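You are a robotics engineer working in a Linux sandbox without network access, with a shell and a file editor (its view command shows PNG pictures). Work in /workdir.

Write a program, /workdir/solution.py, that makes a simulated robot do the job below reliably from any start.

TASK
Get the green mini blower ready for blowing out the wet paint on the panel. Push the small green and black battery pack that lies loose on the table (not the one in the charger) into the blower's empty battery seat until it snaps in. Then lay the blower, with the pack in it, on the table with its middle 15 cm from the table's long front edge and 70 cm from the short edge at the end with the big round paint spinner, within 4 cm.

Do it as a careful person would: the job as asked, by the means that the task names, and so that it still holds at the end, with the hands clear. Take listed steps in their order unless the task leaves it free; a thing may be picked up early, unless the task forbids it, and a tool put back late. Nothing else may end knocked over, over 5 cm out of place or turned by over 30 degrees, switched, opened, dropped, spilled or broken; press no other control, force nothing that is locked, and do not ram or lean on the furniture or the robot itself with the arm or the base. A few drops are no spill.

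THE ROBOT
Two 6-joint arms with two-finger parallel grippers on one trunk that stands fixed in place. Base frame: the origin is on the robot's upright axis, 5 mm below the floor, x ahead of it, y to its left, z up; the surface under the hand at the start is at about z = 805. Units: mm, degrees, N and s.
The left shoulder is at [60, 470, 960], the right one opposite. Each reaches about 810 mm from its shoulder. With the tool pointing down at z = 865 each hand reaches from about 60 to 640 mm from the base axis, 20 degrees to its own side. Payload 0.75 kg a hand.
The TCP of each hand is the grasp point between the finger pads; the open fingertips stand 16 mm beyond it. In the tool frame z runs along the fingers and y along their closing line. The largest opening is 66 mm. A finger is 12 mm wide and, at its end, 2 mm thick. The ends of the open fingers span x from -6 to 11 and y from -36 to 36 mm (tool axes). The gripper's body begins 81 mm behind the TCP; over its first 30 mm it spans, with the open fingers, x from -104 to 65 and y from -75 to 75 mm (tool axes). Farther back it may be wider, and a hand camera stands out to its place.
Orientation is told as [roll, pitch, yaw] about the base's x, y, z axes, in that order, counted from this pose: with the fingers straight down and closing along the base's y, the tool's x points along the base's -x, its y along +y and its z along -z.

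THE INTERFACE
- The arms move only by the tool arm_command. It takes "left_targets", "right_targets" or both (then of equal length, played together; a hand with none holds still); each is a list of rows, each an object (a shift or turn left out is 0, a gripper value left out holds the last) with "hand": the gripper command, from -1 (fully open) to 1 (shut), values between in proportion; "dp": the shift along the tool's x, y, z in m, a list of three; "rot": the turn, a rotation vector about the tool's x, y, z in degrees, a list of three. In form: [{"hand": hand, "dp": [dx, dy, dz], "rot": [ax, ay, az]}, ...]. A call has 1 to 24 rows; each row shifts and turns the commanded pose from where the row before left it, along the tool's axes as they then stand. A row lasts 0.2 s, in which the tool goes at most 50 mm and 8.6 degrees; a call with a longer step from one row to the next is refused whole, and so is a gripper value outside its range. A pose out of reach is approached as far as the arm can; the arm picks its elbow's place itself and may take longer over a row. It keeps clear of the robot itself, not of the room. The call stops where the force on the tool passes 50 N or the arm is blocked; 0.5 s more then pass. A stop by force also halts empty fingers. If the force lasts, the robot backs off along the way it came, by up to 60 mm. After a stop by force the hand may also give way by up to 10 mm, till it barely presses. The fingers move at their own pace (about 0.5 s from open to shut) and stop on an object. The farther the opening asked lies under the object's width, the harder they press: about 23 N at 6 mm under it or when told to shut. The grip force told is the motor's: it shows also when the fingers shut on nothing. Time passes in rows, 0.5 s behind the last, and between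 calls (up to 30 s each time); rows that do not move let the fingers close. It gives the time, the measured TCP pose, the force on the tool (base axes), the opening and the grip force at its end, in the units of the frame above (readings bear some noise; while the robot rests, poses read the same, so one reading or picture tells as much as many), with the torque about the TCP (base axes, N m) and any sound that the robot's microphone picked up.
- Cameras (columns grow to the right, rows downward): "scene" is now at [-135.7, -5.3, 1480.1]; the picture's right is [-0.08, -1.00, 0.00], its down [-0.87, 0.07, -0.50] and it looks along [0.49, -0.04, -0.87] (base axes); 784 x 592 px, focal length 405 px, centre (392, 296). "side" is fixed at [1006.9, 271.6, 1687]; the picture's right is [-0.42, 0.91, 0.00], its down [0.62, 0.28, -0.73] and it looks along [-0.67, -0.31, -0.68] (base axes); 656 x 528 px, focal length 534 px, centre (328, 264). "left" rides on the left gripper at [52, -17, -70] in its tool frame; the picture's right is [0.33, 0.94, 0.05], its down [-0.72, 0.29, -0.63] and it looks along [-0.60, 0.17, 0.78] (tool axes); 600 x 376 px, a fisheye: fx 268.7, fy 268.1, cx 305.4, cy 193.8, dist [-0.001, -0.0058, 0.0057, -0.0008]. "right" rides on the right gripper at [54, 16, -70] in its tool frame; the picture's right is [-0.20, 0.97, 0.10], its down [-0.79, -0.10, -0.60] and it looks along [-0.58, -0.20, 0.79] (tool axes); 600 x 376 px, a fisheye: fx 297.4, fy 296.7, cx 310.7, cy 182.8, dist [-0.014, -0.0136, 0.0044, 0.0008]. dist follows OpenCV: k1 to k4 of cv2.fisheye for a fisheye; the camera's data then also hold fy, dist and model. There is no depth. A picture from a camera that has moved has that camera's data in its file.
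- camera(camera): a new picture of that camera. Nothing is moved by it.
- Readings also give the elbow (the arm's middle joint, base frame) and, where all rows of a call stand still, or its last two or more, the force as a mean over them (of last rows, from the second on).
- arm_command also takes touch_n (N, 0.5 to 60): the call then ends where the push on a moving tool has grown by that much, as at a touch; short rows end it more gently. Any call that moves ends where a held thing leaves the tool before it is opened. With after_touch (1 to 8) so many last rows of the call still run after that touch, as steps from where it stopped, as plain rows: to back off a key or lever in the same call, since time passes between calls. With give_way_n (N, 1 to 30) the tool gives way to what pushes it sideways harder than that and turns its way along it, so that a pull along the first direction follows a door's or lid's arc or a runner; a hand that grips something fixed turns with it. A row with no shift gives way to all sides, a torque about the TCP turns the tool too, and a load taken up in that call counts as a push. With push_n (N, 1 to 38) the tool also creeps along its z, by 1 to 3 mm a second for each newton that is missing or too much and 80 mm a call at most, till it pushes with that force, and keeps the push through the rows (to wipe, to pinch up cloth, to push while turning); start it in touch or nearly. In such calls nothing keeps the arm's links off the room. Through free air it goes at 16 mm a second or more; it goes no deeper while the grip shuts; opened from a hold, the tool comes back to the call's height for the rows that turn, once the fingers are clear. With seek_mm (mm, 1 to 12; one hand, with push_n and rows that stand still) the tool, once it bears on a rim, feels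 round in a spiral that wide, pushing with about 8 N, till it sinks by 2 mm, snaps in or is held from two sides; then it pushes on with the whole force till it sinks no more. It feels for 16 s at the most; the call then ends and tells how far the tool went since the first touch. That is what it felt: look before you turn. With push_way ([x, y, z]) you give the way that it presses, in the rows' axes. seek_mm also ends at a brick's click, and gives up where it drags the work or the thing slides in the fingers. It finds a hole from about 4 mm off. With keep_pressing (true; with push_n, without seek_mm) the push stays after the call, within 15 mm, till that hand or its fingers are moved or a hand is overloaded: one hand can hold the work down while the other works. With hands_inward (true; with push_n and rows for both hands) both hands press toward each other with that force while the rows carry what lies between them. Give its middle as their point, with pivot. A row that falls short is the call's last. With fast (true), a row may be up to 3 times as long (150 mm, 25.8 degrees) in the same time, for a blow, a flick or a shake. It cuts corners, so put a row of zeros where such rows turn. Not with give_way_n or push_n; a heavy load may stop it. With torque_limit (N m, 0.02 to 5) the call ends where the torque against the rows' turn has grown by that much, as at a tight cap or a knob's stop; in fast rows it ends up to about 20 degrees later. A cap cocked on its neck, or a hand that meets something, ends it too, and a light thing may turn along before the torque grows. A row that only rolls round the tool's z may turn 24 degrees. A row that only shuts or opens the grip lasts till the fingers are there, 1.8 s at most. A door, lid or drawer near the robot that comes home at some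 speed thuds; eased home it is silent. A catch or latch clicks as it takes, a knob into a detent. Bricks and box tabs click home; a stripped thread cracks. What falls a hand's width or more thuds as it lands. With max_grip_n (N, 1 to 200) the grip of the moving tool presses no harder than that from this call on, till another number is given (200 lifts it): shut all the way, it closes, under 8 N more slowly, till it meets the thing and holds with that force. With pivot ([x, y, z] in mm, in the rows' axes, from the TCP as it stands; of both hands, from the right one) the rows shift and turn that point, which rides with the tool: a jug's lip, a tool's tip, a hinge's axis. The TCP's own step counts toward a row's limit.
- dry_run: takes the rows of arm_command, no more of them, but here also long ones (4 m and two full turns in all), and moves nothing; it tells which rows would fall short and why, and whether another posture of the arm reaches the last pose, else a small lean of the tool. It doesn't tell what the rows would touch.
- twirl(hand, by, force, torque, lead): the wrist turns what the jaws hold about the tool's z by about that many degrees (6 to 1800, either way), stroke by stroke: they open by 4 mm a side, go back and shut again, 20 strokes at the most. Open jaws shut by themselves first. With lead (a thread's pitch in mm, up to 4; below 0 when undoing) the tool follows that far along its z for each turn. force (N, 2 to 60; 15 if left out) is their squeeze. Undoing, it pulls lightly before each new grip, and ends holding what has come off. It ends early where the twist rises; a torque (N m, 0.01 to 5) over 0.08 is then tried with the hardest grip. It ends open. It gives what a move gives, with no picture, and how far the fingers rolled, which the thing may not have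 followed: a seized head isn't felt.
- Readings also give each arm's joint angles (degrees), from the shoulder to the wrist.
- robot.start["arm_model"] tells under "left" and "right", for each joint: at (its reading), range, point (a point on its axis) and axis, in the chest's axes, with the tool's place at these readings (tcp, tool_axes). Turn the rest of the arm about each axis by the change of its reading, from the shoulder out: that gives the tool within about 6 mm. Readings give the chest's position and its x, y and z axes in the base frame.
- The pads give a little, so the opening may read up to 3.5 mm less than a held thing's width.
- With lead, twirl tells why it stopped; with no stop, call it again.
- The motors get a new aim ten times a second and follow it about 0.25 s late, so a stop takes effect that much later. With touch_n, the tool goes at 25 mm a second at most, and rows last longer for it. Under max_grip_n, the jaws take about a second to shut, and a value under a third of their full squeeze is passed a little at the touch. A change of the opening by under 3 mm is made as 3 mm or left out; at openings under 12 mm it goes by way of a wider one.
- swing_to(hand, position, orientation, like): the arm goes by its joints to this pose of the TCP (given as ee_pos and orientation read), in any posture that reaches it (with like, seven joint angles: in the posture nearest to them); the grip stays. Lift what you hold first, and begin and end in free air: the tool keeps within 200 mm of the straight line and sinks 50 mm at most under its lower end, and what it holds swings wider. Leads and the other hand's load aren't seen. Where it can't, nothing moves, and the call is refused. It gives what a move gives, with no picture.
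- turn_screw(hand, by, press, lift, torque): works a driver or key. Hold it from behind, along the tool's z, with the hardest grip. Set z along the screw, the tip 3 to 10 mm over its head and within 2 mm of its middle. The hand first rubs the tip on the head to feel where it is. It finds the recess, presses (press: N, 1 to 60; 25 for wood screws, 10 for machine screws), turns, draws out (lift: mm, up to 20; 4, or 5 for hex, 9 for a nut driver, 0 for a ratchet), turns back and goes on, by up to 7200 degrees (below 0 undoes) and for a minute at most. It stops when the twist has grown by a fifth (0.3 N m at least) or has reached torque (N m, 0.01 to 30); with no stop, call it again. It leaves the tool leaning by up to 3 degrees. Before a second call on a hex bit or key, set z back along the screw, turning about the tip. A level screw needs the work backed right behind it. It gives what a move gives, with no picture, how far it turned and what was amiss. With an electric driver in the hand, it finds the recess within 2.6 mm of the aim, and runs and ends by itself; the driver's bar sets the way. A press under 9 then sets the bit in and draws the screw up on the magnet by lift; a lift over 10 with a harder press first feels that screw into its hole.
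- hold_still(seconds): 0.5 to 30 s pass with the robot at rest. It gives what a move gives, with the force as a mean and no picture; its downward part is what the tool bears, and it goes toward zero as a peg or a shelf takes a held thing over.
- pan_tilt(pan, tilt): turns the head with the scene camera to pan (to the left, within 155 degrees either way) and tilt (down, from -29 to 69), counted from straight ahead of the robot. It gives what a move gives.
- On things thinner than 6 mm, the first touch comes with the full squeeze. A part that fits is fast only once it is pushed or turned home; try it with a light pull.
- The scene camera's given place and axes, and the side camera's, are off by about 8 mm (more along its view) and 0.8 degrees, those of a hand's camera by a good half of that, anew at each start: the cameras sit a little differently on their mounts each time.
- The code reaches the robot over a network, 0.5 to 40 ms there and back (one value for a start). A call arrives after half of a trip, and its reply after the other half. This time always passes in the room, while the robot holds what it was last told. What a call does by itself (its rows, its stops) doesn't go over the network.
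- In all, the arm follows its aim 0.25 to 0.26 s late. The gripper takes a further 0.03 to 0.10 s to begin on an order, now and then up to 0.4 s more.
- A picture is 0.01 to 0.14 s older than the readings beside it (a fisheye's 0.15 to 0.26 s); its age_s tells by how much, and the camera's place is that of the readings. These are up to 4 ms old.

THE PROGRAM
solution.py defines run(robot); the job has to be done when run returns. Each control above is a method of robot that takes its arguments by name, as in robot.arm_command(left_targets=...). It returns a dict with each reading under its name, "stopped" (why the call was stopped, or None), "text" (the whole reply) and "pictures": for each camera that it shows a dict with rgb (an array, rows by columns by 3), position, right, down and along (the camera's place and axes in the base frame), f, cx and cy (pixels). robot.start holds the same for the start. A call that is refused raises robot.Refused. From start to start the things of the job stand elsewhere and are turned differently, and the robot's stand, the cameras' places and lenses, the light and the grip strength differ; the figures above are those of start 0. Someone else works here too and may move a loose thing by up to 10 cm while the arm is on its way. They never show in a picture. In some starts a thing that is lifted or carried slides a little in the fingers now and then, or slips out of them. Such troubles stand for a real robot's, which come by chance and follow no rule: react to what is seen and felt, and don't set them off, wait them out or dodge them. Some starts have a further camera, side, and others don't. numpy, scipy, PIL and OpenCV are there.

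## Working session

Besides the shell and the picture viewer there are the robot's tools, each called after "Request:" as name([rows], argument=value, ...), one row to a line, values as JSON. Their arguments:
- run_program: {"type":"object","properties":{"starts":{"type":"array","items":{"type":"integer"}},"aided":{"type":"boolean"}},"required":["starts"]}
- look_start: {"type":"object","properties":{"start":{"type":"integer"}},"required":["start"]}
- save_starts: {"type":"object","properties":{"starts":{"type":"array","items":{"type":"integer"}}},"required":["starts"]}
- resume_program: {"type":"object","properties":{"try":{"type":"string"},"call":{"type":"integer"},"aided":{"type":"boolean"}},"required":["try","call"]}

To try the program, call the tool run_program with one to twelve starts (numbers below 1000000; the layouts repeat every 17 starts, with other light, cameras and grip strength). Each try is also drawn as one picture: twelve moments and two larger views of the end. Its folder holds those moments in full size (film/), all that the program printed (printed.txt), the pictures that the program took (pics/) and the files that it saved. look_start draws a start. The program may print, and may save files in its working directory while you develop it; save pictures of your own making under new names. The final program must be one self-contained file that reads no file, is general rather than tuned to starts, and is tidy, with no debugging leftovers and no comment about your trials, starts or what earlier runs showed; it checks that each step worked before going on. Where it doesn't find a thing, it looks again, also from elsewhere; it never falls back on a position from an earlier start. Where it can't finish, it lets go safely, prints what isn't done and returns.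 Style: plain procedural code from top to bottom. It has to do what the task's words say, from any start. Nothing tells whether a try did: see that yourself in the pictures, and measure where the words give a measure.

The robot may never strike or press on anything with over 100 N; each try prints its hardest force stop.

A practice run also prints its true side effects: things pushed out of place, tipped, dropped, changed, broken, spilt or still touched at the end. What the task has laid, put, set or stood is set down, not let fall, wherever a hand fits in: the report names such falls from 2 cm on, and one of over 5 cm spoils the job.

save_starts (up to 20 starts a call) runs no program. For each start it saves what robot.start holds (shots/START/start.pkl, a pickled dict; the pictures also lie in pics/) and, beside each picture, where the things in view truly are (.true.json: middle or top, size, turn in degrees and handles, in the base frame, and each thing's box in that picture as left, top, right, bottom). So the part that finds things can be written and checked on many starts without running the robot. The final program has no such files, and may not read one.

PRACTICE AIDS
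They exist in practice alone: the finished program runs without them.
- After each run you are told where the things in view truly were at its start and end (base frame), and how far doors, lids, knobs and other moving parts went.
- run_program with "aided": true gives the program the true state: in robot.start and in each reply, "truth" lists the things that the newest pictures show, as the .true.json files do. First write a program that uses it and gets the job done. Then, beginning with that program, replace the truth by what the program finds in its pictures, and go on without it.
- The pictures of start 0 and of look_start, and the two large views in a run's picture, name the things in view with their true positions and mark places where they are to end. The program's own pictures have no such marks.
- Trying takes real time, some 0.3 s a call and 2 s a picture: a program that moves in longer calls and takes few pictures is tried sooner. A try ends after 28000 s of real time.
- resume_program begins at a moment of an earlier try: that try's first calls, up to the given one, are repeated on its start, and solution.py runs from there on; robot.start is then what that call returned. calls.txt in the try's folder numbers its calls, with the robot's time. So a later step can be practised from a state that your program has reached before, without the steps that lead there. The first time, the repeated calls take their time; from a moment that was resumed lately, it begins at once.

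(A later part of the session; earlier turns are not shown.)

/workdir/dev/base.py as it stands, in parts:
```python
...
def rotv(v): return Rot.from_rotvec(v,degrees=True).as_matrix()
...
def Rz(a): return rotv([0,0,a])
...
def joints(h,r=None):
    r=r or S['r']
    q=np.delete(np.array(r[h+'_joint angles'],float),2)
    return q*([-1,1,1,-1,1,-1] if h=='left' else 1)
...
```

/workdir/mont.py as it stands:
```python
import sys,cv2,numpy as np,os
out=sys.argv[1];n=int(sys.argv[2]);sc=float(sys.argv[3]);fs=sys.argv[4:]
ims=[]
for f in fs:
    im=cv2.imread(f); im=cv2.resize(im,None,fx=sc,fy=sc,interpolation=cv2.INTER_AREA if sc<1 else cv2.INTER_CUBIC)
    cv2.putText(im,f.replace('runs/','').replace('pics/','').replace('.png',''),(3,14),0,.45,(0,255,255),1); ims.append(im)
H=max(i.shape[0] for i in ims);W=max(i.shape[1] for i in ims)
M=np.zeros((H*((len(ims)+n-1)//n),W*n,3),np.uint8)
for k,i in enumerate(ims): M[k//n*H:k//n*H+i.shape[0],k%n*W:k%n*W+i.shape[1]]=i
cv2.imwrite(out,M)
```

```bash
cd /workdir; head -14 runs/003_start0/printed.txt; F=($(ls runs/003_start0/pics/*_right.png)); echo ${#F[@]}; python3 mont.py m1.png 3 1 ${F[@]:1:12};python3 mont.py m2.png 3 1 ${F[@]:13}
```

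```text
unreachable [407.57529673 -77.58027112 940.        ] [  48.46793987   36.2632089    58.90465673    0.           84.83213437 -174.53206013]
right [410.  -75.  903.3] err [-0.  -1.   6.9] [ 0.2 -0.8  0.4] F [1.8, 0.6, 5.2] q [ 48.5  37.3  62.8  -0.4  79.2 140.2] dq [ 0.12 -1.02  0.49 -0.49 -0.13 -0.19]
right [409.9 -71.5 903.3] err [ 2.3 -0.3  6.4] [ 0.2 -0.6 -0.1] F [2.6, 4.1, 5.2] q [48.6 38.6 60.7 -0.3 80.3 95.7] dq [-0.07 -0.44 -0.45 -0.36  0.32  0.09]
right [382.7 -40.  905.1] err [2.8 0.6 5.3] [ 0.3 -0.6  0.3] F [2.2, 3.8, 5.2] q [ 61.6  46.9  48.8 -24.   91.8 109.2] dq [-0.08 -0.24 -0.51 -0.44  0.06 -0.39]
right [407.4 -69.1 903.3] err [-1.2 -1.1 -6.5] [-1.1  0.1  0.2] F [10.9, 14.9, 2.0] q [49.3 39.6 61.2 -0.6 80.  51.2] dq [ 0.25  0.67  0.07 -0.62  0.18  0.16]
right [403.9 -69.1 903.3] err [ 1.9 -0.6 -0.2] [-0.6 -0.1 -0.3] F [8.0, 8.7, 3.9] q [49.3 39.  61.2 -0.4 80.2  6.6] dq [-0.03  0.51 -0.86 -0.47  0.71  0.35]
right [401.4 -71.7 903.3] err [ 1.5 -2.1 -5.2] [-0.8  0.   0.2] F [9.7, 11.9, 2.5] q [ 49.3  38.3  63.4  -0.5  79.  -38.8] dq [-0.08  0.6  -0.06 -0.51  0.08 -0.18]
right [401.5 -75.2 903.3] err [0.9 0.7 0.8] [-0.3 -0.4  0.4] F [4.1, 5.6, 4.6] q [ 49.3  37.2  64.2  -0.6  78.6 -84. ] dq [ 0.17  0.18 -0.48 -0.52  0.25 -0.13]
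right [382.7 -56.2 904. ] err [0.7 1.2 4.7] [ 0.3 -0.8 -0.2] F [2.6, 2.9, 5.1] q [ 59.4  41.5  58.  -19.7  86.1 -71. ] dq [ 0.17 -0.29 -0.3  -0.46  0.12  0.46]
right [404.  -77.7 903.3] err [ 2.1 -0.7 -2. ] [-0.5 -0.5 -0. ] F [7.1, 8.5, 3.4] q [  48.8   37.3   64.5   -0.8   78.2 -129. ] dq [ 0.05  0.34 -0.2  -0.72 -0.06  0.19]
right [412.2 -98.9 945.5] err [0.8 0.9 2.4] [-0.3 -0.8  0.1] F [-22.0, -18.8, -5.8] q [  41.5   46.8   40.5   13.4  106.6 -134.3] dq [ 0.28  0.04 -0.73 -0.7   0.25  0.22]
right [ 389.2 -131.5  945.5] err [  0.4   0.6 -10.8] [-1.1  0.8  0.5] F [2.9, 4.5, -4.9] q [  37.7   27.    77.9   19.8   79.1 -100. ] dq [ 0.2   1.6  -0.56 -0.46  0.29 -0.07]
right [ 349.3 -155.8  935. ] err [-0.1 -0.7 -1.9] [-0.6  0.1  0.2] F [9.2, 7.2, 0.9] q [ 37.    6.9 111.7  31.8  46.7 -70.5] dq [ 0.07  0.27 -0.19 -0.66  0.29  0.31]
right [ 293.2 -137.7  921.6] err [ 1.6 -2.2  6.6] [ 0.1 -1.1  0.2] F [-0.5, 2.8, 5.7] q [ 60.3  -3.4 131.2 -42.8  17.1  54.1] dq [-0.11 -1.12  0.22 -1.15  0.38  0.23]
24
```

View /workdir/m1.png

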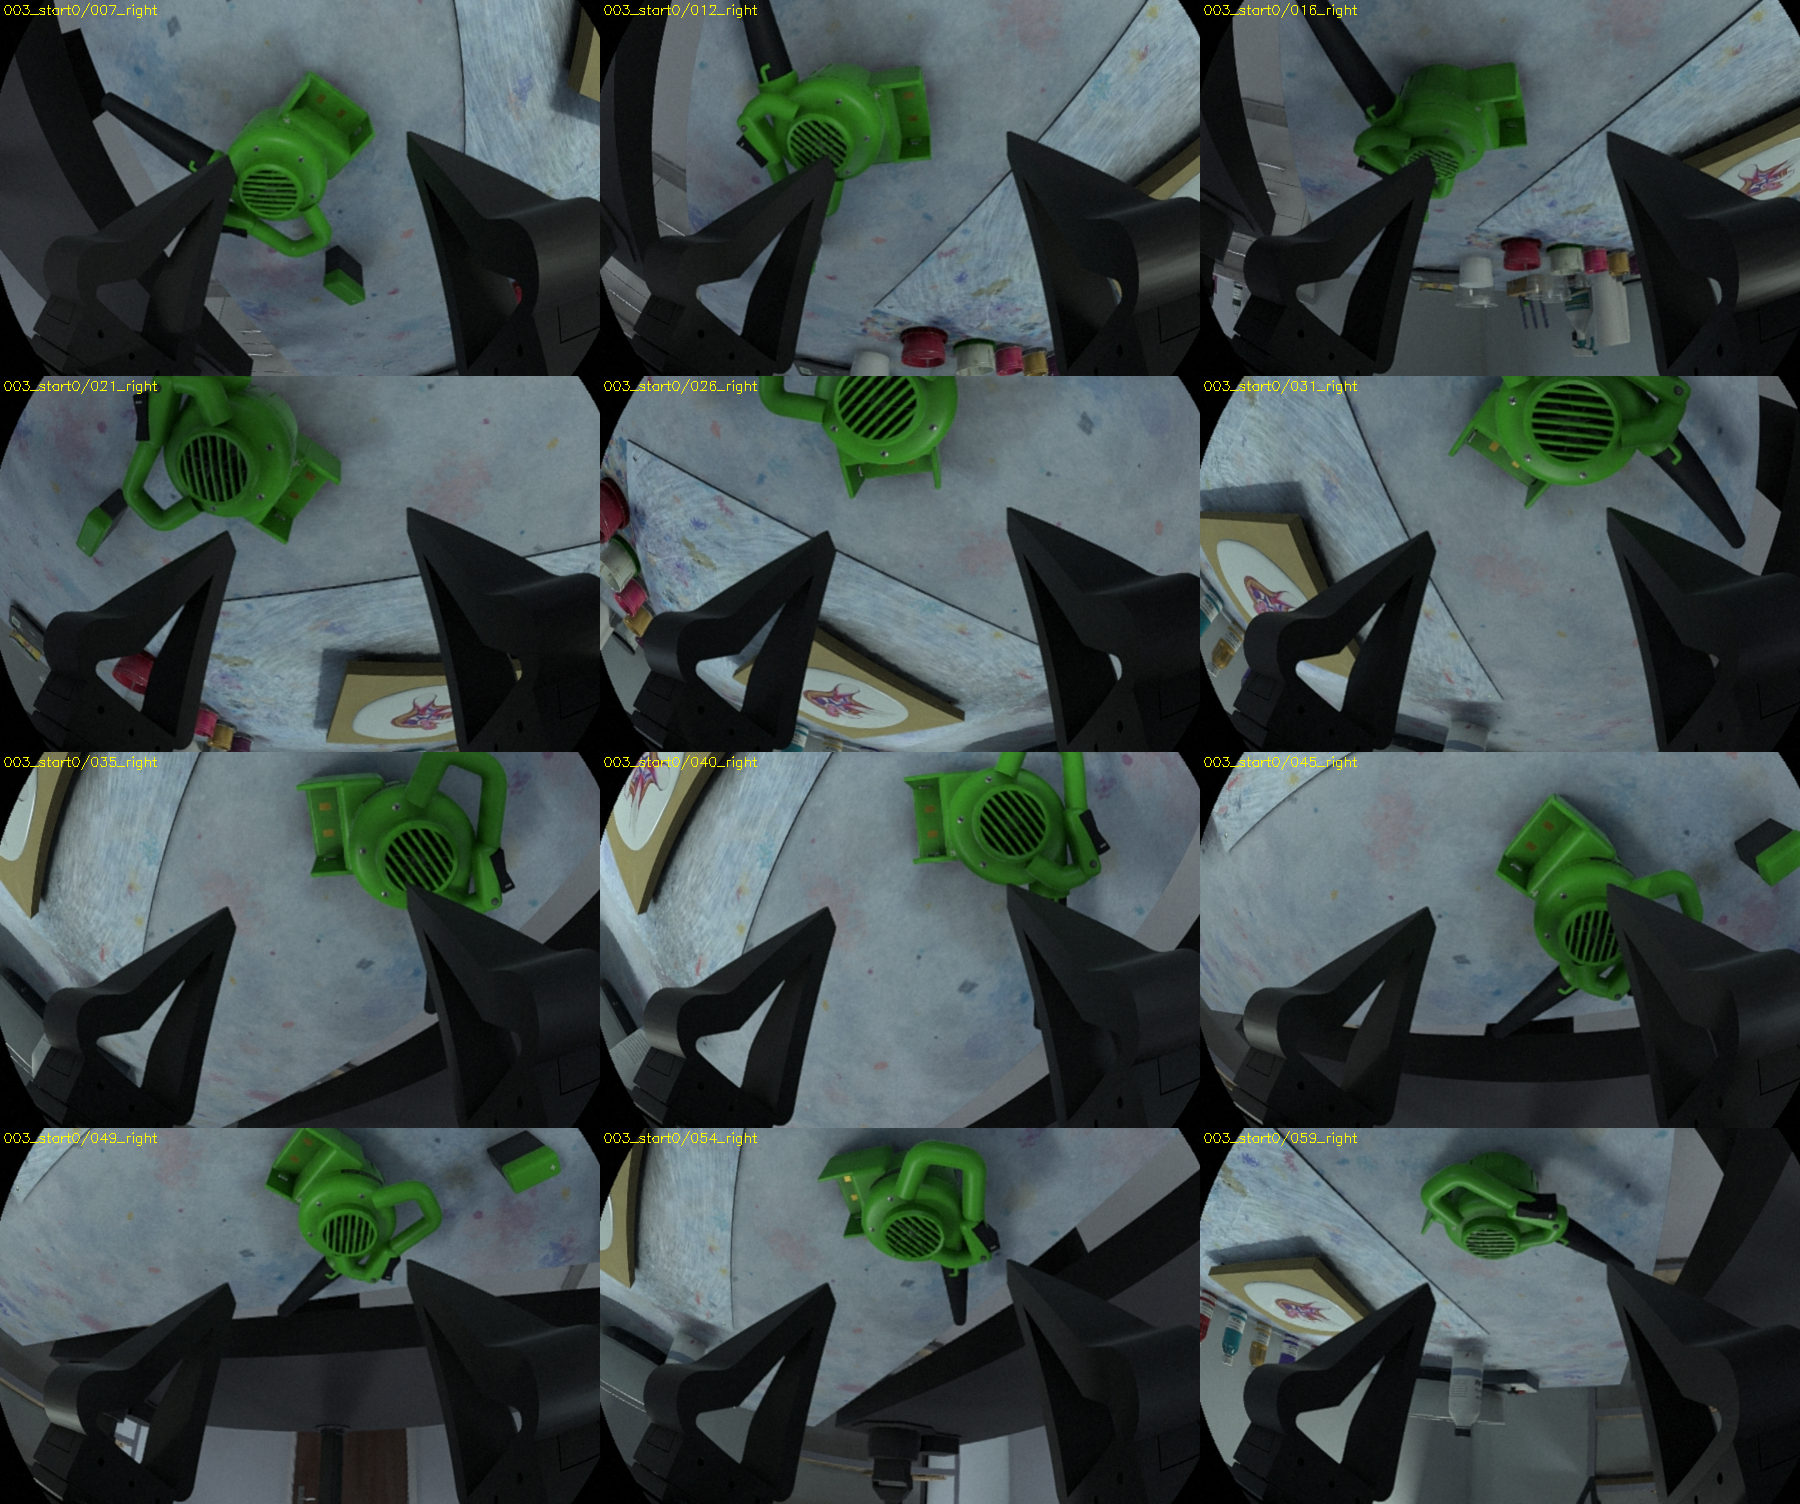

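View /workdir/m2.png

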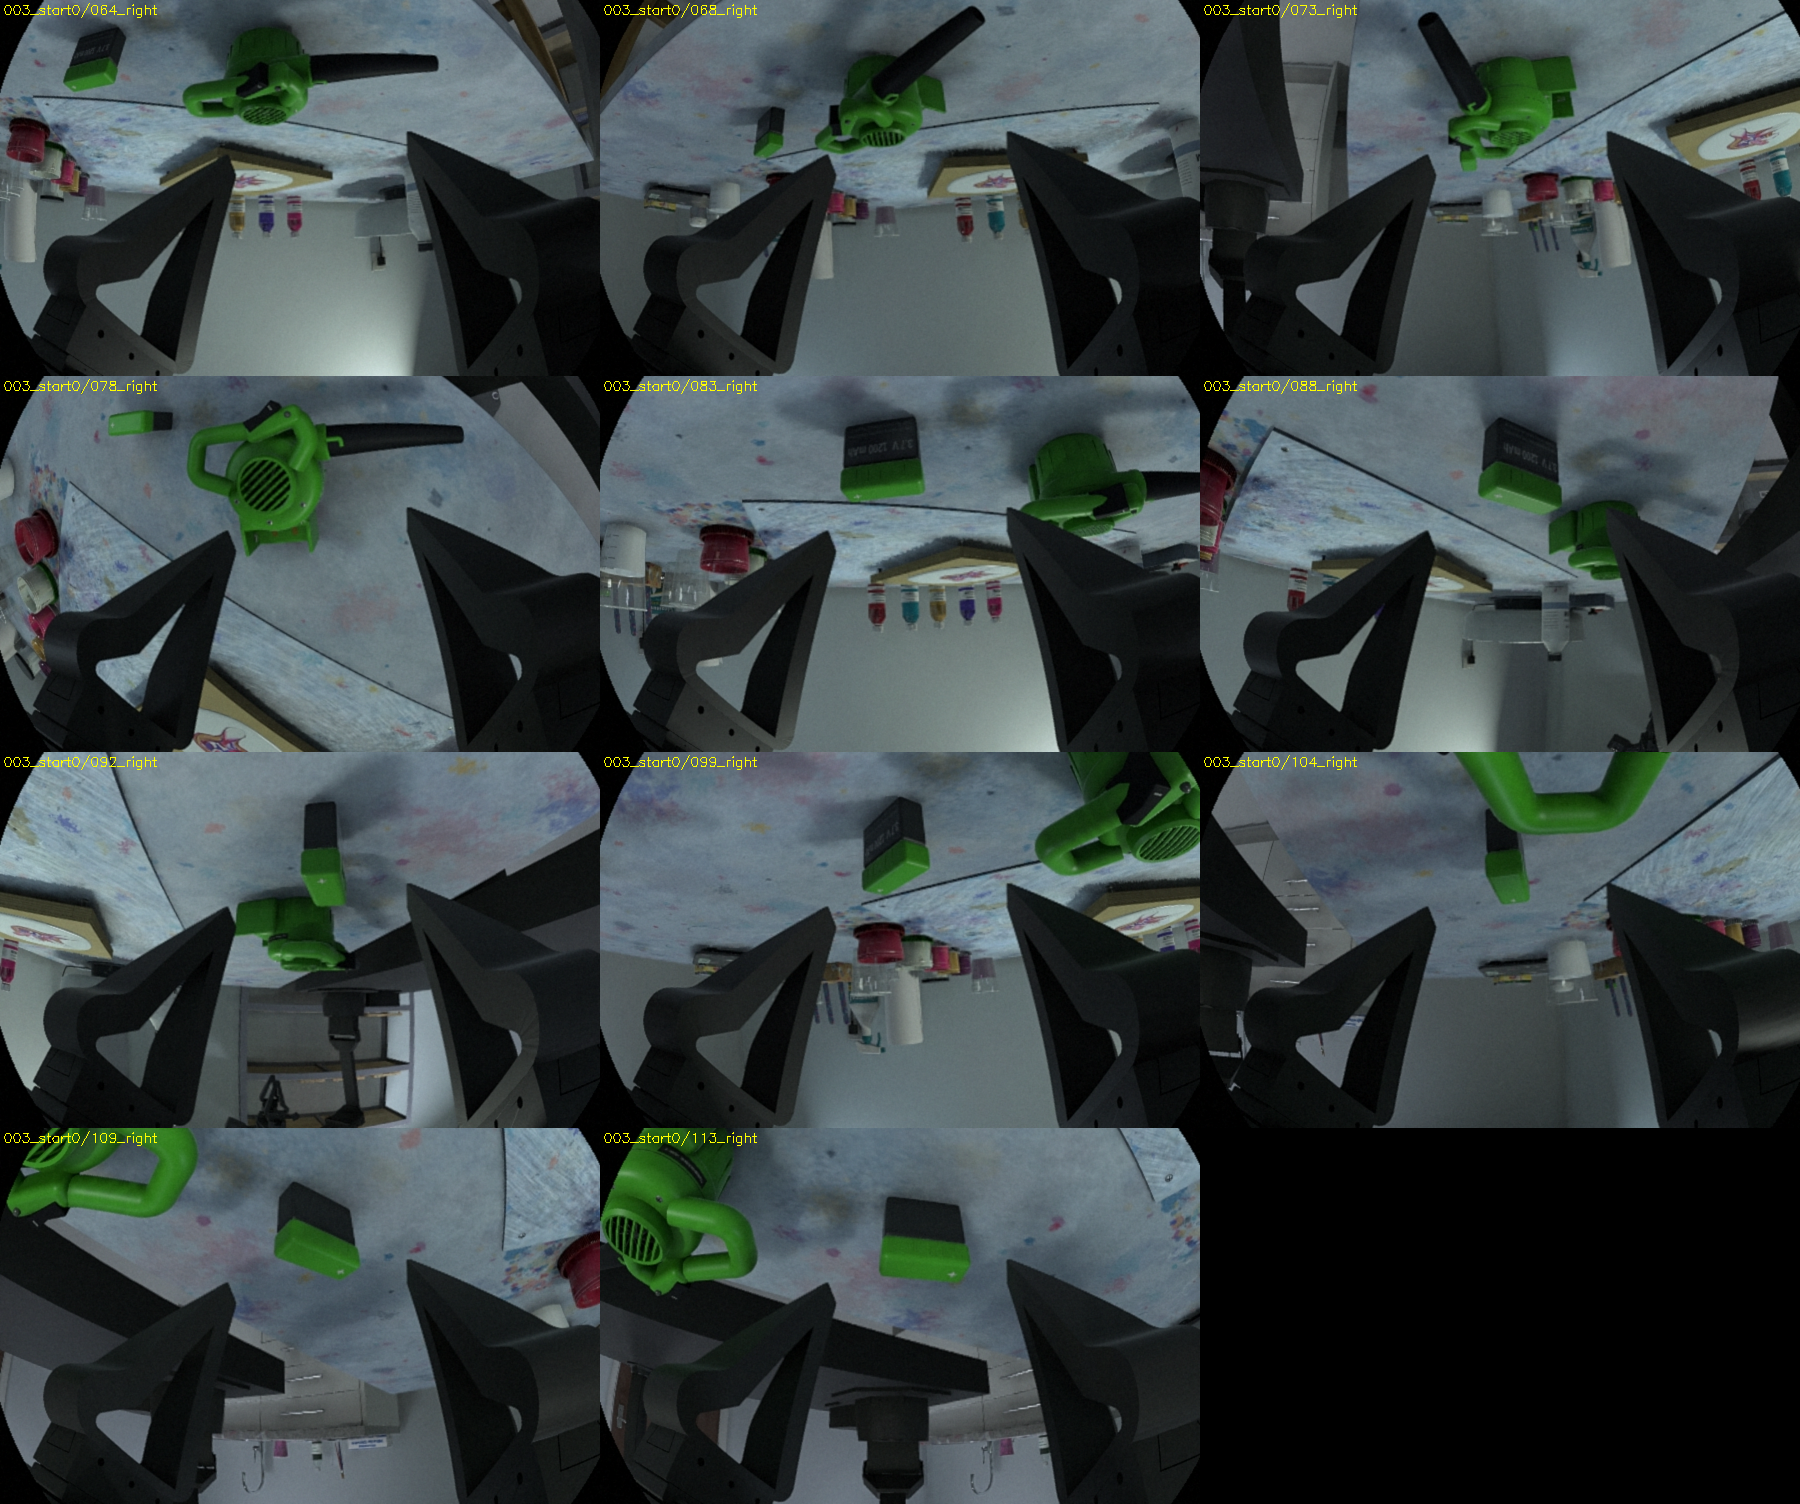

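```bash
cd /workdir; cat > zoom.py <<'E'
import sys,cv2,numpy as np
# usage: out ncols scale half file:cx:cy ...
out=sys.argv[1];n=int(sys.argv[2]);sc=int(sys.argv[3]);hf=int(sys.argv[4]);ims=[]
for a in sys.argv[5:]:
    f,cx,cy=a.split(':');cx=int(cx);cy=int(cy)
    im=cv2.copyMakeBorder(cv2.imread(f),hf,hf,hf,hf,cv2.BORDER_CONSTANT)[cy:cy+2*hf,cx:cx+2*hf]
    im=(255*(im/255.)**0.7).astype(np.uint8)
    im=cv2.resize(im,None,fx=sc,fy=sc,interpolation=cv2.INTER_CUBIC)
    for v in range(0,800,10):
        x=int((v-(cx-hf)+.5)*sc);y=int((v-(cy-hf)+.5)*sc)
        cv2.line(im,(x,0),(x,6),(0,255,255));cv2.line(im,(0,y),(6,y),(0,255,255))
        if v%20==0: cv2.putText(im,str(v),(x-12,18),0,.4,(0,255,255));cv2.putText(im,str(v),(8,y+4),0,.4,(0,255,255))
    ims.append(im)
while len(ims)%n: ims.append(ims[0]*0)
cv2.imwrite(out,np.vstack([np.hstack(ims[i:i+n]) for i in range(0,len(ims),n)]))
E
P=runs/003_start0/pics; python3 zoom.py m1.png 2 6 60 $P/007_right.png:325:120 $P/012_right.png:295:112 $P/035_right.png:340:72 $P/045_right.png:350:95
```

```text
(no output)
```

View /workdir/m1.png

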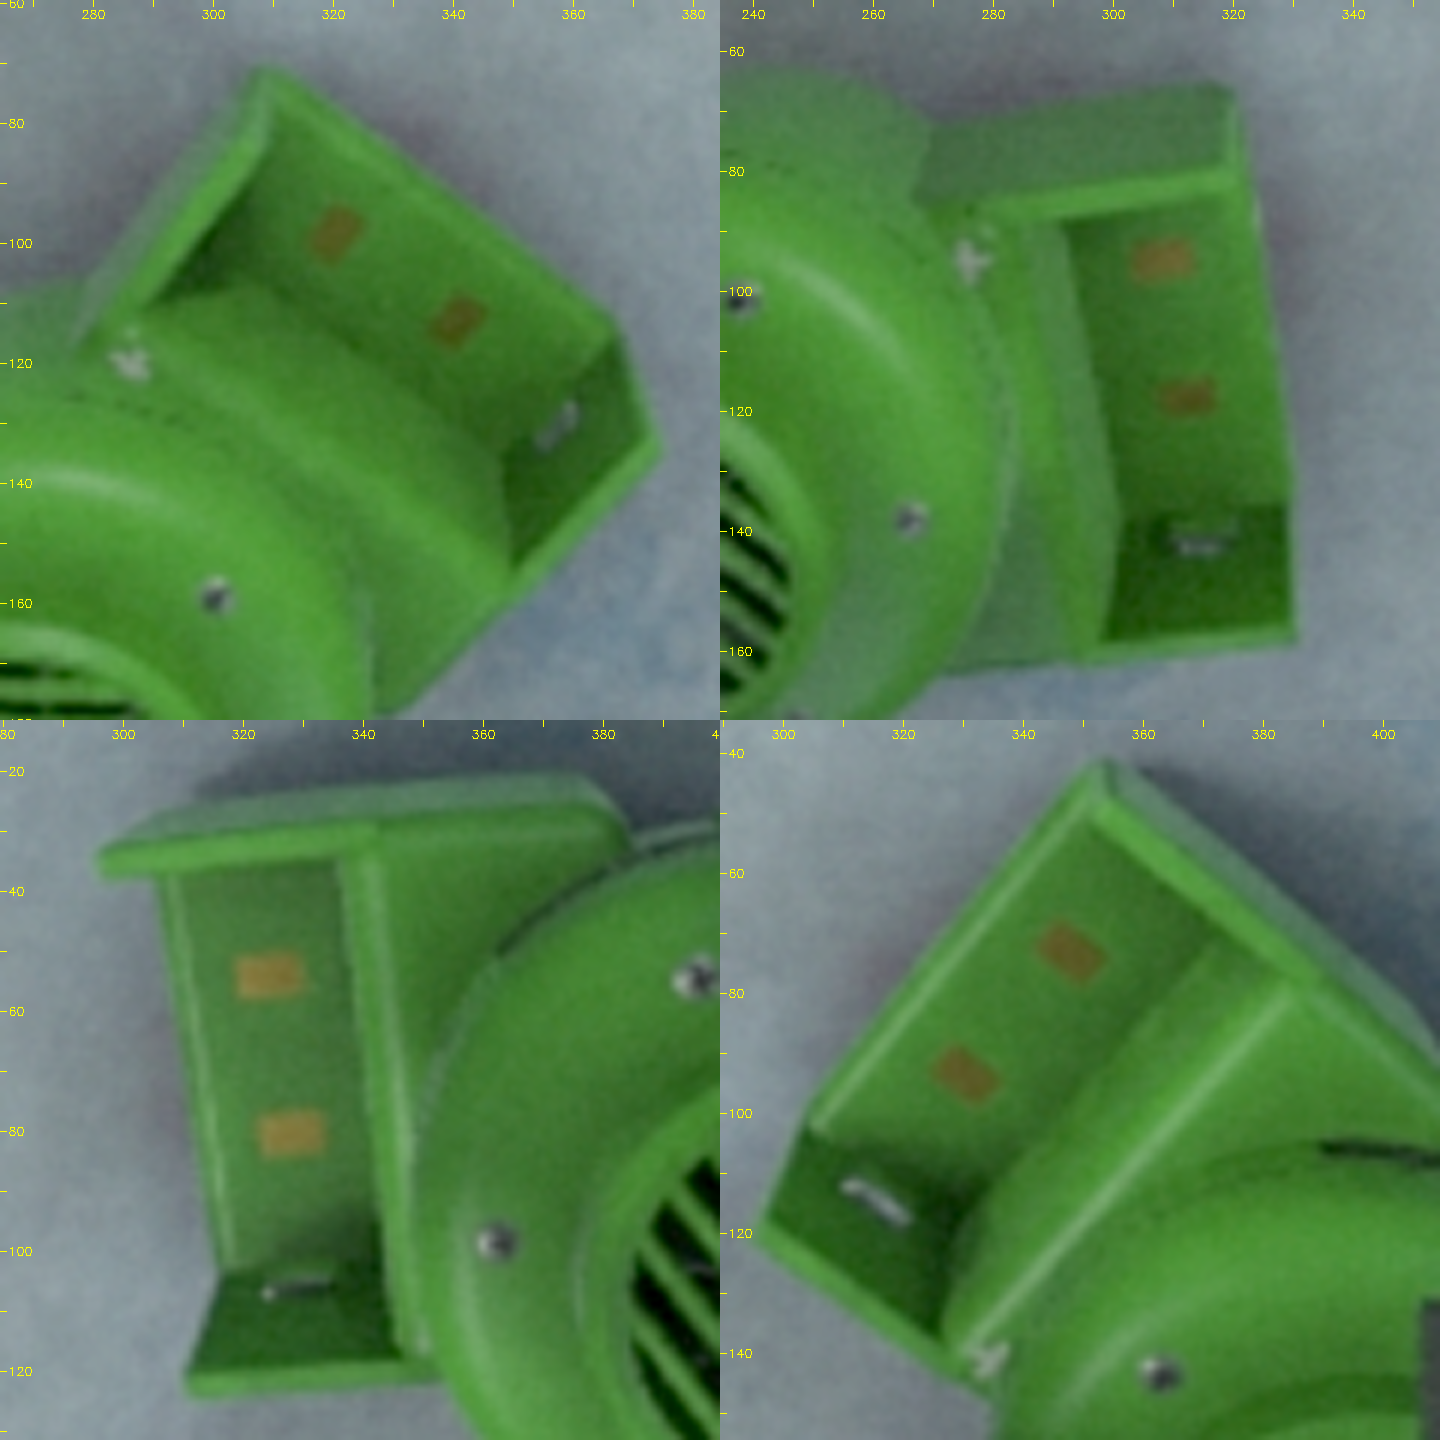

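```bash
cd /workdir; cat > dev/cam.py <<'E'
import numpy as np, cv2
def axes(c): return np.array([c['right'],c['down'],c['along']]).T
def ortho(R):
    u,_,v=np.linalg.svd(R); return u@v
def proj(c,X):
    r=np.hypot(X[...,0],X[...,1])+1e-9
    if 'dist' in c:
        t=np.arctan2(r,X[...,2]);k=c['dist'];s=t*(1+t*t*(k[0]+t*t*(k[1]+t*t*(k[2]+t*t*k[3]))))/r
    else: s=1/np.maximum(X[...,2],1e-6)
    return np.stack([c['cx']-.5+c['f']*s*X[...,0],c['cy']-.5+c.get('fy',c['f'])*s*X[...,1]],-1)
def rays(c,uv):
    uv=np.asarray(uv,float)
    x=(uv[...,0]+.5-c['cx'])/c['f'];y=(uv[...,1]+.5-c['cy'])/c.get('fy',c['f']);r=np.hypot(x,y)+1e-9
    if 'dist' in c:
        k=c['dist'];t=r.copy()
        for _ in range(8): t=r/(1+t*t*(k[0]+t*t*(k[1]+t*t*(k[2]+t*t*k[3]))))
    else: t=np.arctan(r)
    return np.stack([np.sin(t)*x/r,np.sin(t)*y/r,np.cos(t)],-1)
E
cat > dev/sfm.py <<'E'
import sys;sys.path.insert(0,'dev')
from base import *
from cam import *
import json
from scipy.optimize import least_squares
from scipy.sparse import lil_matrix
np.set_printoptions(suppress=True,linewidth=200,precision=2)
o=[];sw=[]
for i in range(17):
    T={}
    for c in ('side','left','right','scene'):
        for t in json.load(open(f'shots/{i}/pics/000_{c}.true.json'))['things']: T[t['name']]=t
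    if 'blower impeller' in T:
        o.append(Rz(-T['mini blower']['yaw'])@(np.array(T['mini blower']['centre'])-T['blower impeller']['pivot']))
print(np.mean(o,0),np.std(o,0))
L=pickle.load(open('runs/003_start0/log.pkl','rb'))
V=[];rd=None
for n,kw,r,cmd in L:
    if n=='camera': V.append(dict(r['pictures']['right'],read={k:v for k,v in rd.items() if k.startswith('right')}))
    else: rd=r
mx=np.percentile([v['rgb'].mean(2) for v in V],75,axis=0)
free=cv2.erode((mx>60).astype(np.uint8),np.ones((9,9)))
res=.7;xs=np.arange(260,600,res);ys=np.arange(-380,200,res)
G=np.stack(list(np.meshgrid(xs,ys))+[np.full((len(ys),len(xs)),805.)],-1)
P=[(np.array(v['position']),ortho(axes(v))) for v in V]
P0=list(P)
def rect(v,p,R):
    uv=proj(v,(G-p)@R).astype(np.float32)
    im=v['rgb'].astype(np.float32)
    bad=((im[...,1]-(im[...,0]+im[...,2])/2>15)|(im.max(2)<45)).astype(np.uint8)
    m=free&(1-cv2.dilate(bad,np.ones((7,7))))
    m=cv2.remap(m,uv,None,cv2.INTER_NEAREST)&(np.linalg.norm(G-p,axis=2)<2.0*(p[2]-805))
    a=np.log(cv2.remap(im,uv,None,cv2.INTER_LINEAR)+10);w=m.astype(np.float32)[...,None]
    bl=lambda s:cv2.GaussianBlur(a*w,None,s)/(cv2.GaussianBlur(w,None,s)[...,None]+1e-6)
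    d=(bl(1.2)-bl(7))*w; d=d-.6*d.mean(2,keepdims=True)
    return d.astype(np.float32),m
for it,sr in enumerate((34,8,4)):
    Rr=[rect(v,*p) for v,p in zip(V,P)]
    M=[];h=20
    for y in range(60,len(ys)-60,25):
        for x in range(60,len(xs)-60,25):
            ok=[i for i,(d,m) in enumerate(Rr) if m[y-h:y+h+1,x-h:x+h+1].mean()>.97]
            ok.sort(key=lambda i:np.linalg.norm(G[y,x]-P[i][0]))
            for j in ok[1:]:
                i=ok[0]
                c=cv2.matchTemplate(Rr[j][0][y-h-sr:y+h+1+sr,x-h-sr:x+h+1+sr],Rr[i][0][y-h:y+h+1,x-h:x+h+1],cv2.TM_CCOEFF_NORMED)
                _,b,_,(u,w)=cv2.minMaxLoc(c)
                if b>.72 and 0<u<2*sr and 0<w<2*sr:
                    du=.5*(c[w,u-1]-c[w,u+1])/(c[w,u-1]+c[w,u+1]-2*b);dw=.5*(c[w-1,u]-c[w+1,u])/(c[w-1,u]+c[w+1,u]-2*b)
                    Xj=G[y,x]+res*np.array([u-sr+du,w-sr+dw,0])
                    M.append((i,j,(G[y,x]-P[i][0])@P[i][1],(Xj-P[j][0])@P[j][1]))
    del Rr
    I=np.array([m[0] for m in M]);J=np.array([m[1] for m in M]);A=np.array([m[2] for m in M]);B=np.array([m[3] for m in M])
    p0=np.array([p[0] for p in P0]);r0=np.array([p[1] for p in P0])
    def f(x):
        x=x.reshape(-1,6);p=p0+x[:,:3];R=rotv(x[:,3:])@r0
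        def hit(I,A):
            d=np.einsum('nij,nj->ni',R[I],A);return (p[I]+d*((805-p[I,2])/d[:,2])[:,None])[:,:2]
        return np.r_[(hit(I,A)-hit(J,B)).ravel(),(x*[.03,.03,.03,.03,.03,.03]).ravel()]
    x=np.zeros(6*len(V))
    for fs in (3,.4): x=least_squares(f,x,loss='cauchy',f_scale=fs,max_nfev=40).x
    print(len(M),np.median(abs(f(x))),np.bincount(np.r_[I,J]))
    x=x.reshape(-1,6);P=[(p0[i]+x[i,:3],rotv(x[i,3:])@r0[i]) for i in range(len(V))]
for i,v in enumerate(V):
    print(i,x[i],joints('right',v['read']));v['true']=P[i]
pickle.dump(V,open('dev/views0.pkl','wb'))
E
time python3 dev/sfm.py
```

```text
[ 30.48  -4.01 -22.57] [0.4  0.41 0.49]
968 0.0026382161984486174 [124 167  60 185 221  90 145 112 145  85  73  41  20  31  19 137  21  14  41  29  49  61  66]Traceback (most recent call last):
  File "/workdir/dev/sfm.py", line 61, in <module>
    for fs in (3,.4): x=least_squares(f,x,loss='cauchy',f_scale=fs,max_nfev=40).x
                        ~~~~~~~~~~~~~^^^^^^^^^^^^^^^^^^^^^^^^^^^^^^^^^^^^^^^^^^
    return func(*args, **kwargs)
    vector_fun = VectorFunction(
        fun_wrapped,
    ...<6 lines>...
        workers=workers
    )
    self._update_fun()
    ~~~~~~~~~~~~~~~~^^
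    self.f = self.fun_wrapped(xp_copy(self.x))
             ~~~~~~~~~~~~~~~~^^^^^^^^^^^^^^^^^
    return np.atleast_1d(self.fun(x))
                         ~~~~~~~~^^^
    return self.f(x, *self.args, **self.kwargs)
           ~~~~~~^^^^^^^^^^^^^^^^^^^^^^^^^^^^^^
  File "/workdir/dev/sfm.py", line 59, in f
    return np.r_[(hit(I,A)-hit(J,B)).ravel(),(x*[.03,.03,.03,.03,.03,.03]).ravel()]
                  ~~~^^^^^
  File "/workdir/dev/sfm.py", line 58, in hit
    d=np.einsum('nij,nj->ni',R[I],A);return (p[I]+d*((805-p[I,2])/d[:,2])[:,None])[:,:2]
                             ~^^^
IndexError: arrays used as indices must be of integer (or boolean) type

real	0m8.316s
user	0m10.575s
sys	0m0.483s
```

```bash
cd /workdir; sed -i 's/(hit(I,A)-hit(J,B)).ravel()/((hit(I,A)-hit(J,B))*170\/np.minimum(p[I,2:]-805,p[J,2:]-805)).ravel()/; s/for fs in (3,.4)/for fs in (6,2,.4)/' dev/sfm.py; time python3 dev/sfm.py
```

```text
[ 30.48  -4.01 -22.57] [0.4  0.41 0.49]
968 0.1784165664374896 [124 167  60 185 221  90 145 112 145  85  73  41  20  31  19 137  21  14  41  29  49  61  66]
1013 0.16488068266911782 [127 146  61 195 233  86 135 110 155  92  75  43  21  46  24 136  16  54  36  42  40  70  83]
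1013 0.15261447924321891 [125 147  48 198 231  92 140 111 153  95  77  41  19  42  26 135  18  65  45  45  36  67  70]
0 [ 0.13  0.4   0.9   1.1  -1.75  1.94] [ 48.5  37.3  62.8  -0.4  79.2 140.2]
1 [ 0.02 -1.49 -0.15  1.19 -1.41  2.07] [48.6 38.6 60.7 -0.3 80.3 95.7]
2 [ 0.49 -0.23  2.55  1.03  0.42  2.71] [ 61.6  46.9  48.8 -24.   91.8 109.2]
3 [-0.29 -2.01 -1.89  1.13 -1.59  1.84] [49.3 39.6 61.2 -0.6 80.  51.2]
4 [ 0.7  -3.06 -2.58  1.11 -1.56  1.94] [49.3 39.  61.2 -0.4 80.2  6.6]
5 [ 1.49 -2.87 -1.49  1.13 -1.58  1.77] [ 49.3  38.3  63.4  -0.5  79.  -38.8]
6 [ 2.86 -2.67 -0.64  1.25 -1.59  1.85] [ 49.3  37.2  64.2  -0.6  78.6 -84. ]
7 [ 2.62 -1.96 -0.75  1.2  -0.69  2.44] [ 59.4  41.5  58.  -19.7  86.1 -71. ]
8 [ 2.42 -1.49  0.29  1.36 -1.68  1.88] [  48.8   37.3   64.5   -0.8   78.2 -129. ]
9 [ 2.71 -2.8  -3.82  1.73 -1.84  0.97] [  41.5   46.8   40.5   13.4  106.6 -134.3]
10 [ 3.24 -3.36 -3.22  1.2  -2.45  1.07] [  37.7   27.    77.9   19.8   79.1 -100. ]
11 [ 4.12  0.08  2.63 -0.63 -1.99  0.27] [ 37.    6.9 111.7  31.8  46.7 -70.5]
12 [-3.64  0.89 -1.94  0.92 -1.76  3.09] [ 60.3  -3.4 131.2 -42.8  17.1  54.1]
13 [-4.56  2.31 -1.69  0.3  -0.43  3.01] [ 77.3  17.8 102.5 -47.3  60.6 104. ]
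14 [ 0.66  3.03 -2.54  0.29 -0.14  2.1 ] [ 73.5  50.5  44.4 -36.  104.8 117.1]
15 [ 1.92 -3.17 -4.46  1.72 -1.06  1.6 ] [ 51.8  48.3  38.9   1.8 109.6   9.1]
16 [-7.57  3.56 -1.61  0.17 -0.86  3.73] [ 39.   -1.9 139.4 -74.6   6.2  81.2]
17 [-0.86 -3.66 -3.44 -1.98 -3.    1.14] [  14.8    6.6  128.    61.1   40.  -108. ]
18 [ 1.55 -2.31  3.93 -2.26 -0.61 -0.09] [  12.1   26.1   97.1   39.5   74.7 -125.5]
19 [-7.43  7.04 -0.8   0.11  0.07  3.11] [ 57.5  11.3 121.1 -55.9  48.5 111.7]
20 [-3.67  7.39 -1.31  0.66  0.16  2.83] [ 55.9  31.   88.5 -36.   82.  128.2]
21 [-0.73  5.23 -1.32  1.24 -0.6   2.5 ] [ 43.6  38.8  69.2 -15.7  97.1 150. ]
22 [ 0.24  4.8  -3.27  1.11 -0.97  2.21] [ 38.2  43.4  61.3  -6.4 103.7 168. ]
real	0m16.707s
user	0m24.558s
sys	0m0.447s
```

```bash
cd /workdir; cat > dev/carve.py <<'E'
import sys;sys.path.insert(0,'dev')
from base import *
from cam import *
V=pickle.load(open('dev/views0.pkl','rb'))
mx=np.percentile([v['rgb'].mean(2) for v in V],75,axis=0)
free=cv2.erode((mx>60).astype(np.uint8),np.ones((7,7)))
res=.3;xs=np.arange(-66,60,res);ys=np.arange(54,-60,-res)
out=[]
for z in (2,12,22,29,36,41,46,52,59):
    G=np.stack(list(np.meshgrid(xs,ys))+[np.full((len(ys),len(xs)),z*1.)],-1)@Rz(133).T+[375,-102,805]
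    ims=[];ng=0
    for v in V:
        p,R=v['true'];uv=proj(v,(G-p)@R).astype(np.float32)
        m=cv2.remap(free,uv,None,cv2.INTER_NEAREST)
        a=cv2.remap(v['rgb'].astype(np.float32),uv,None,cv2.INTER_LINEAR)
        ng=ng+((a[...,1]-(a[...,0]+a[...,2])/2<12)&(a.max(2)>55)&(m>0))
        a[m==0]=np.nan;ims.append(a)
    a=np.nan_to_num(np.nanmean([ims[i] for i in (0,1,3,4,5,6,7,8,9,15)],0))*1.5
    a[ng>=1]*=.6;a[ng>=2]*=.6
    a=np.ascontiguousarray(a.clip(0,255).astype(np.uint8)[...,::-1])
    for x in range(-60,60,10):
        for y in range(-50,60,10): cv2.circle(a,(int((x+66)/res),int((54-y)/res)),2 if x%50==0 and y%50==0 else 1,(0,0,255),-1)
    cv2.putText(a,str(z),(5,20),0,.7,(0,255,255),2);out.append(a)
cv2.imwrite('m1.png',np.vstack([np.hstack(out[i:i+3]) for i in (0,3,6)]))
E
python3 dev/carve.py 2>/dev/null; P=runs/003_start0/pics; python3 zoom.py m2.png 3 3 85 $P/064_right.png:260:80 $P/068_right.png:285:90 $P/073_right.png:305:100 $P/078_right.png:265:100 $P/054_right.png:310:80 $P/092_right.png:295:150
```

```text
(no output)
```

View /workdir/m1.png

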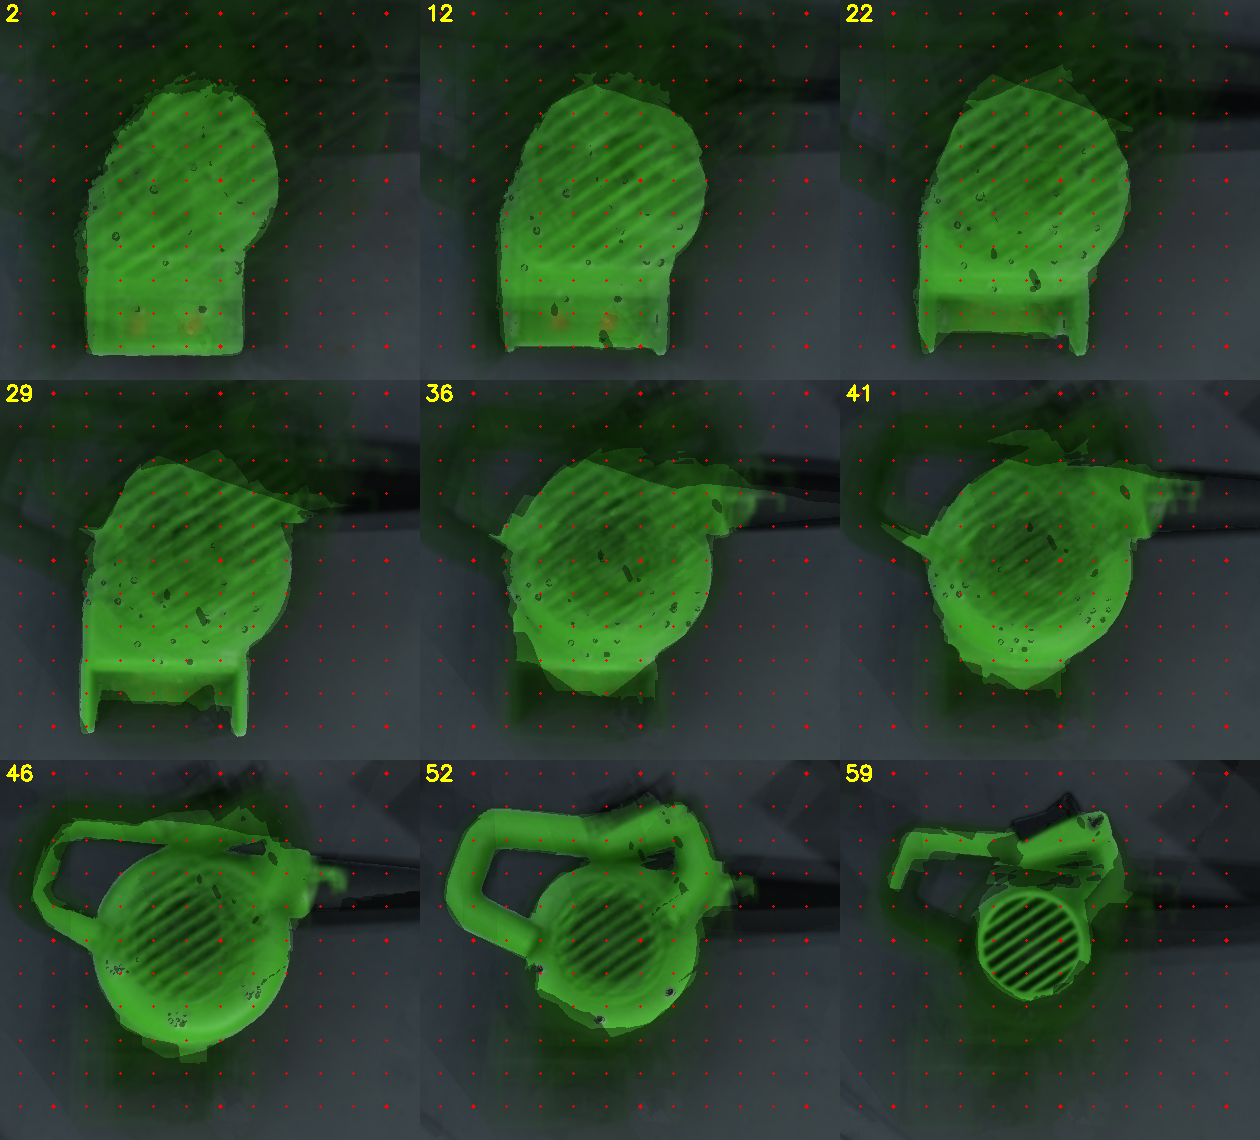

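View /workdir/m2.png

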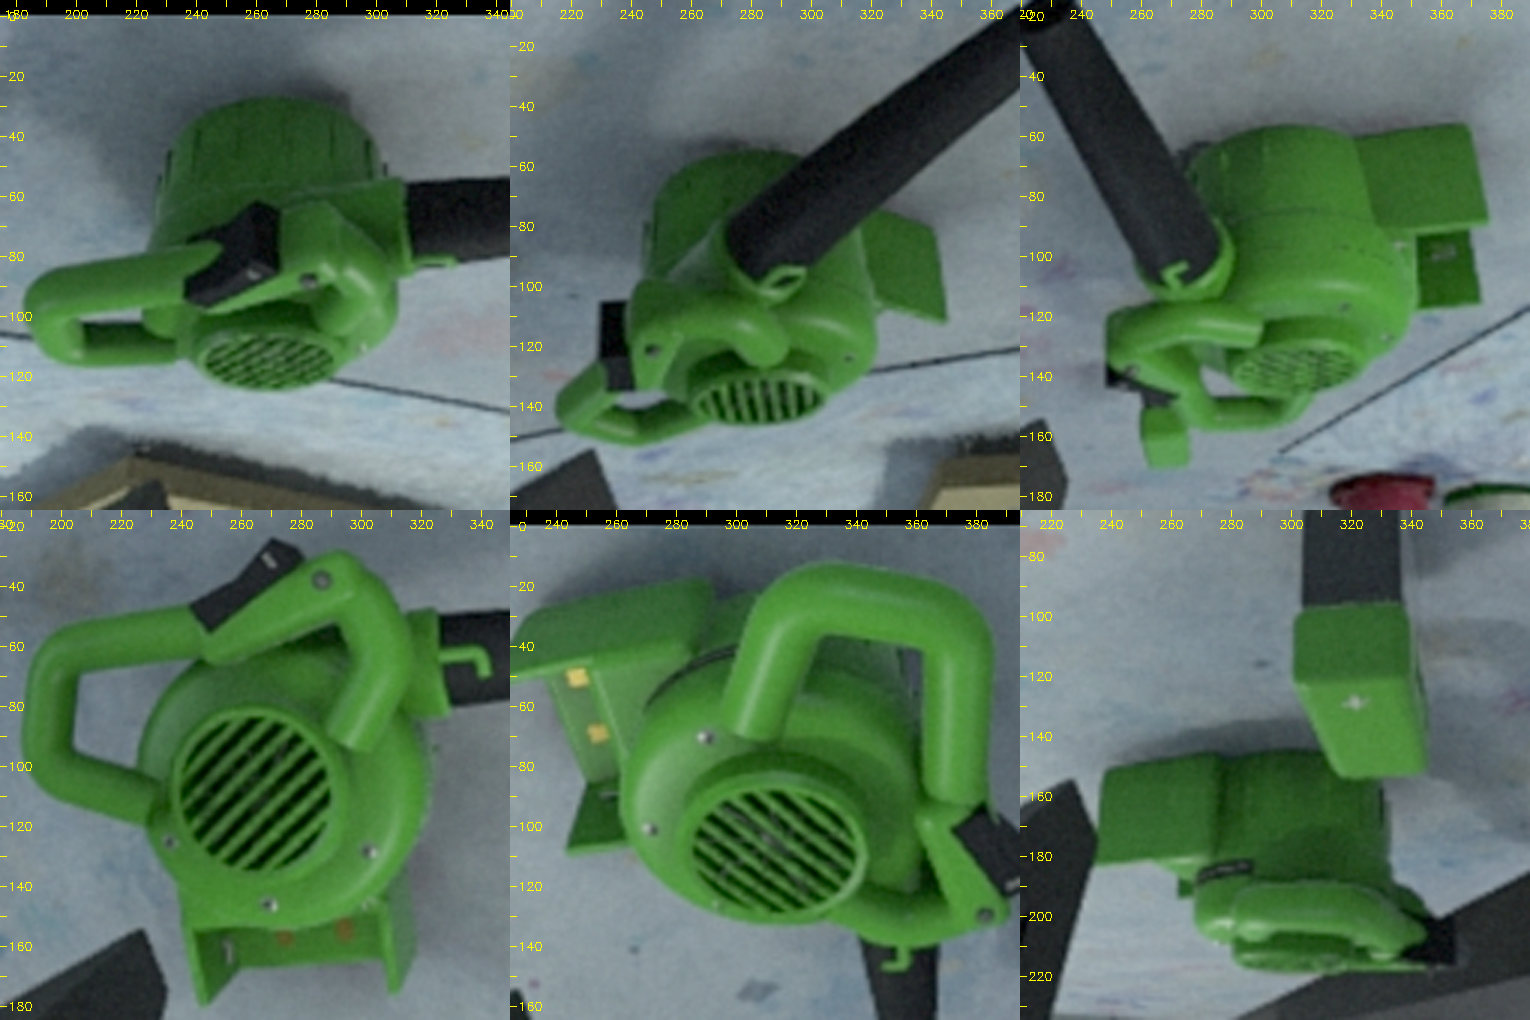

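```bash
cd /workdir; python3 zoom.py m2.png 3 5 50 shots/9/pics/000_right.png:215:170 shots/9/pics/000_right.png:410:150 shots/9/pics/000_left.png:215:150 shots/9/pics/000_left.png:410:170 shots/0/pics/000_right.png:215:180 shots/0/pics/000_right.png:430:160; python3 mont.py m1.png 2 1 shots/9/pics/000_left.png shots/9/pics/000_right.png shots/16/pics/000_side.png shots/7/pics/000_side.png
```

```text
(no output)
```

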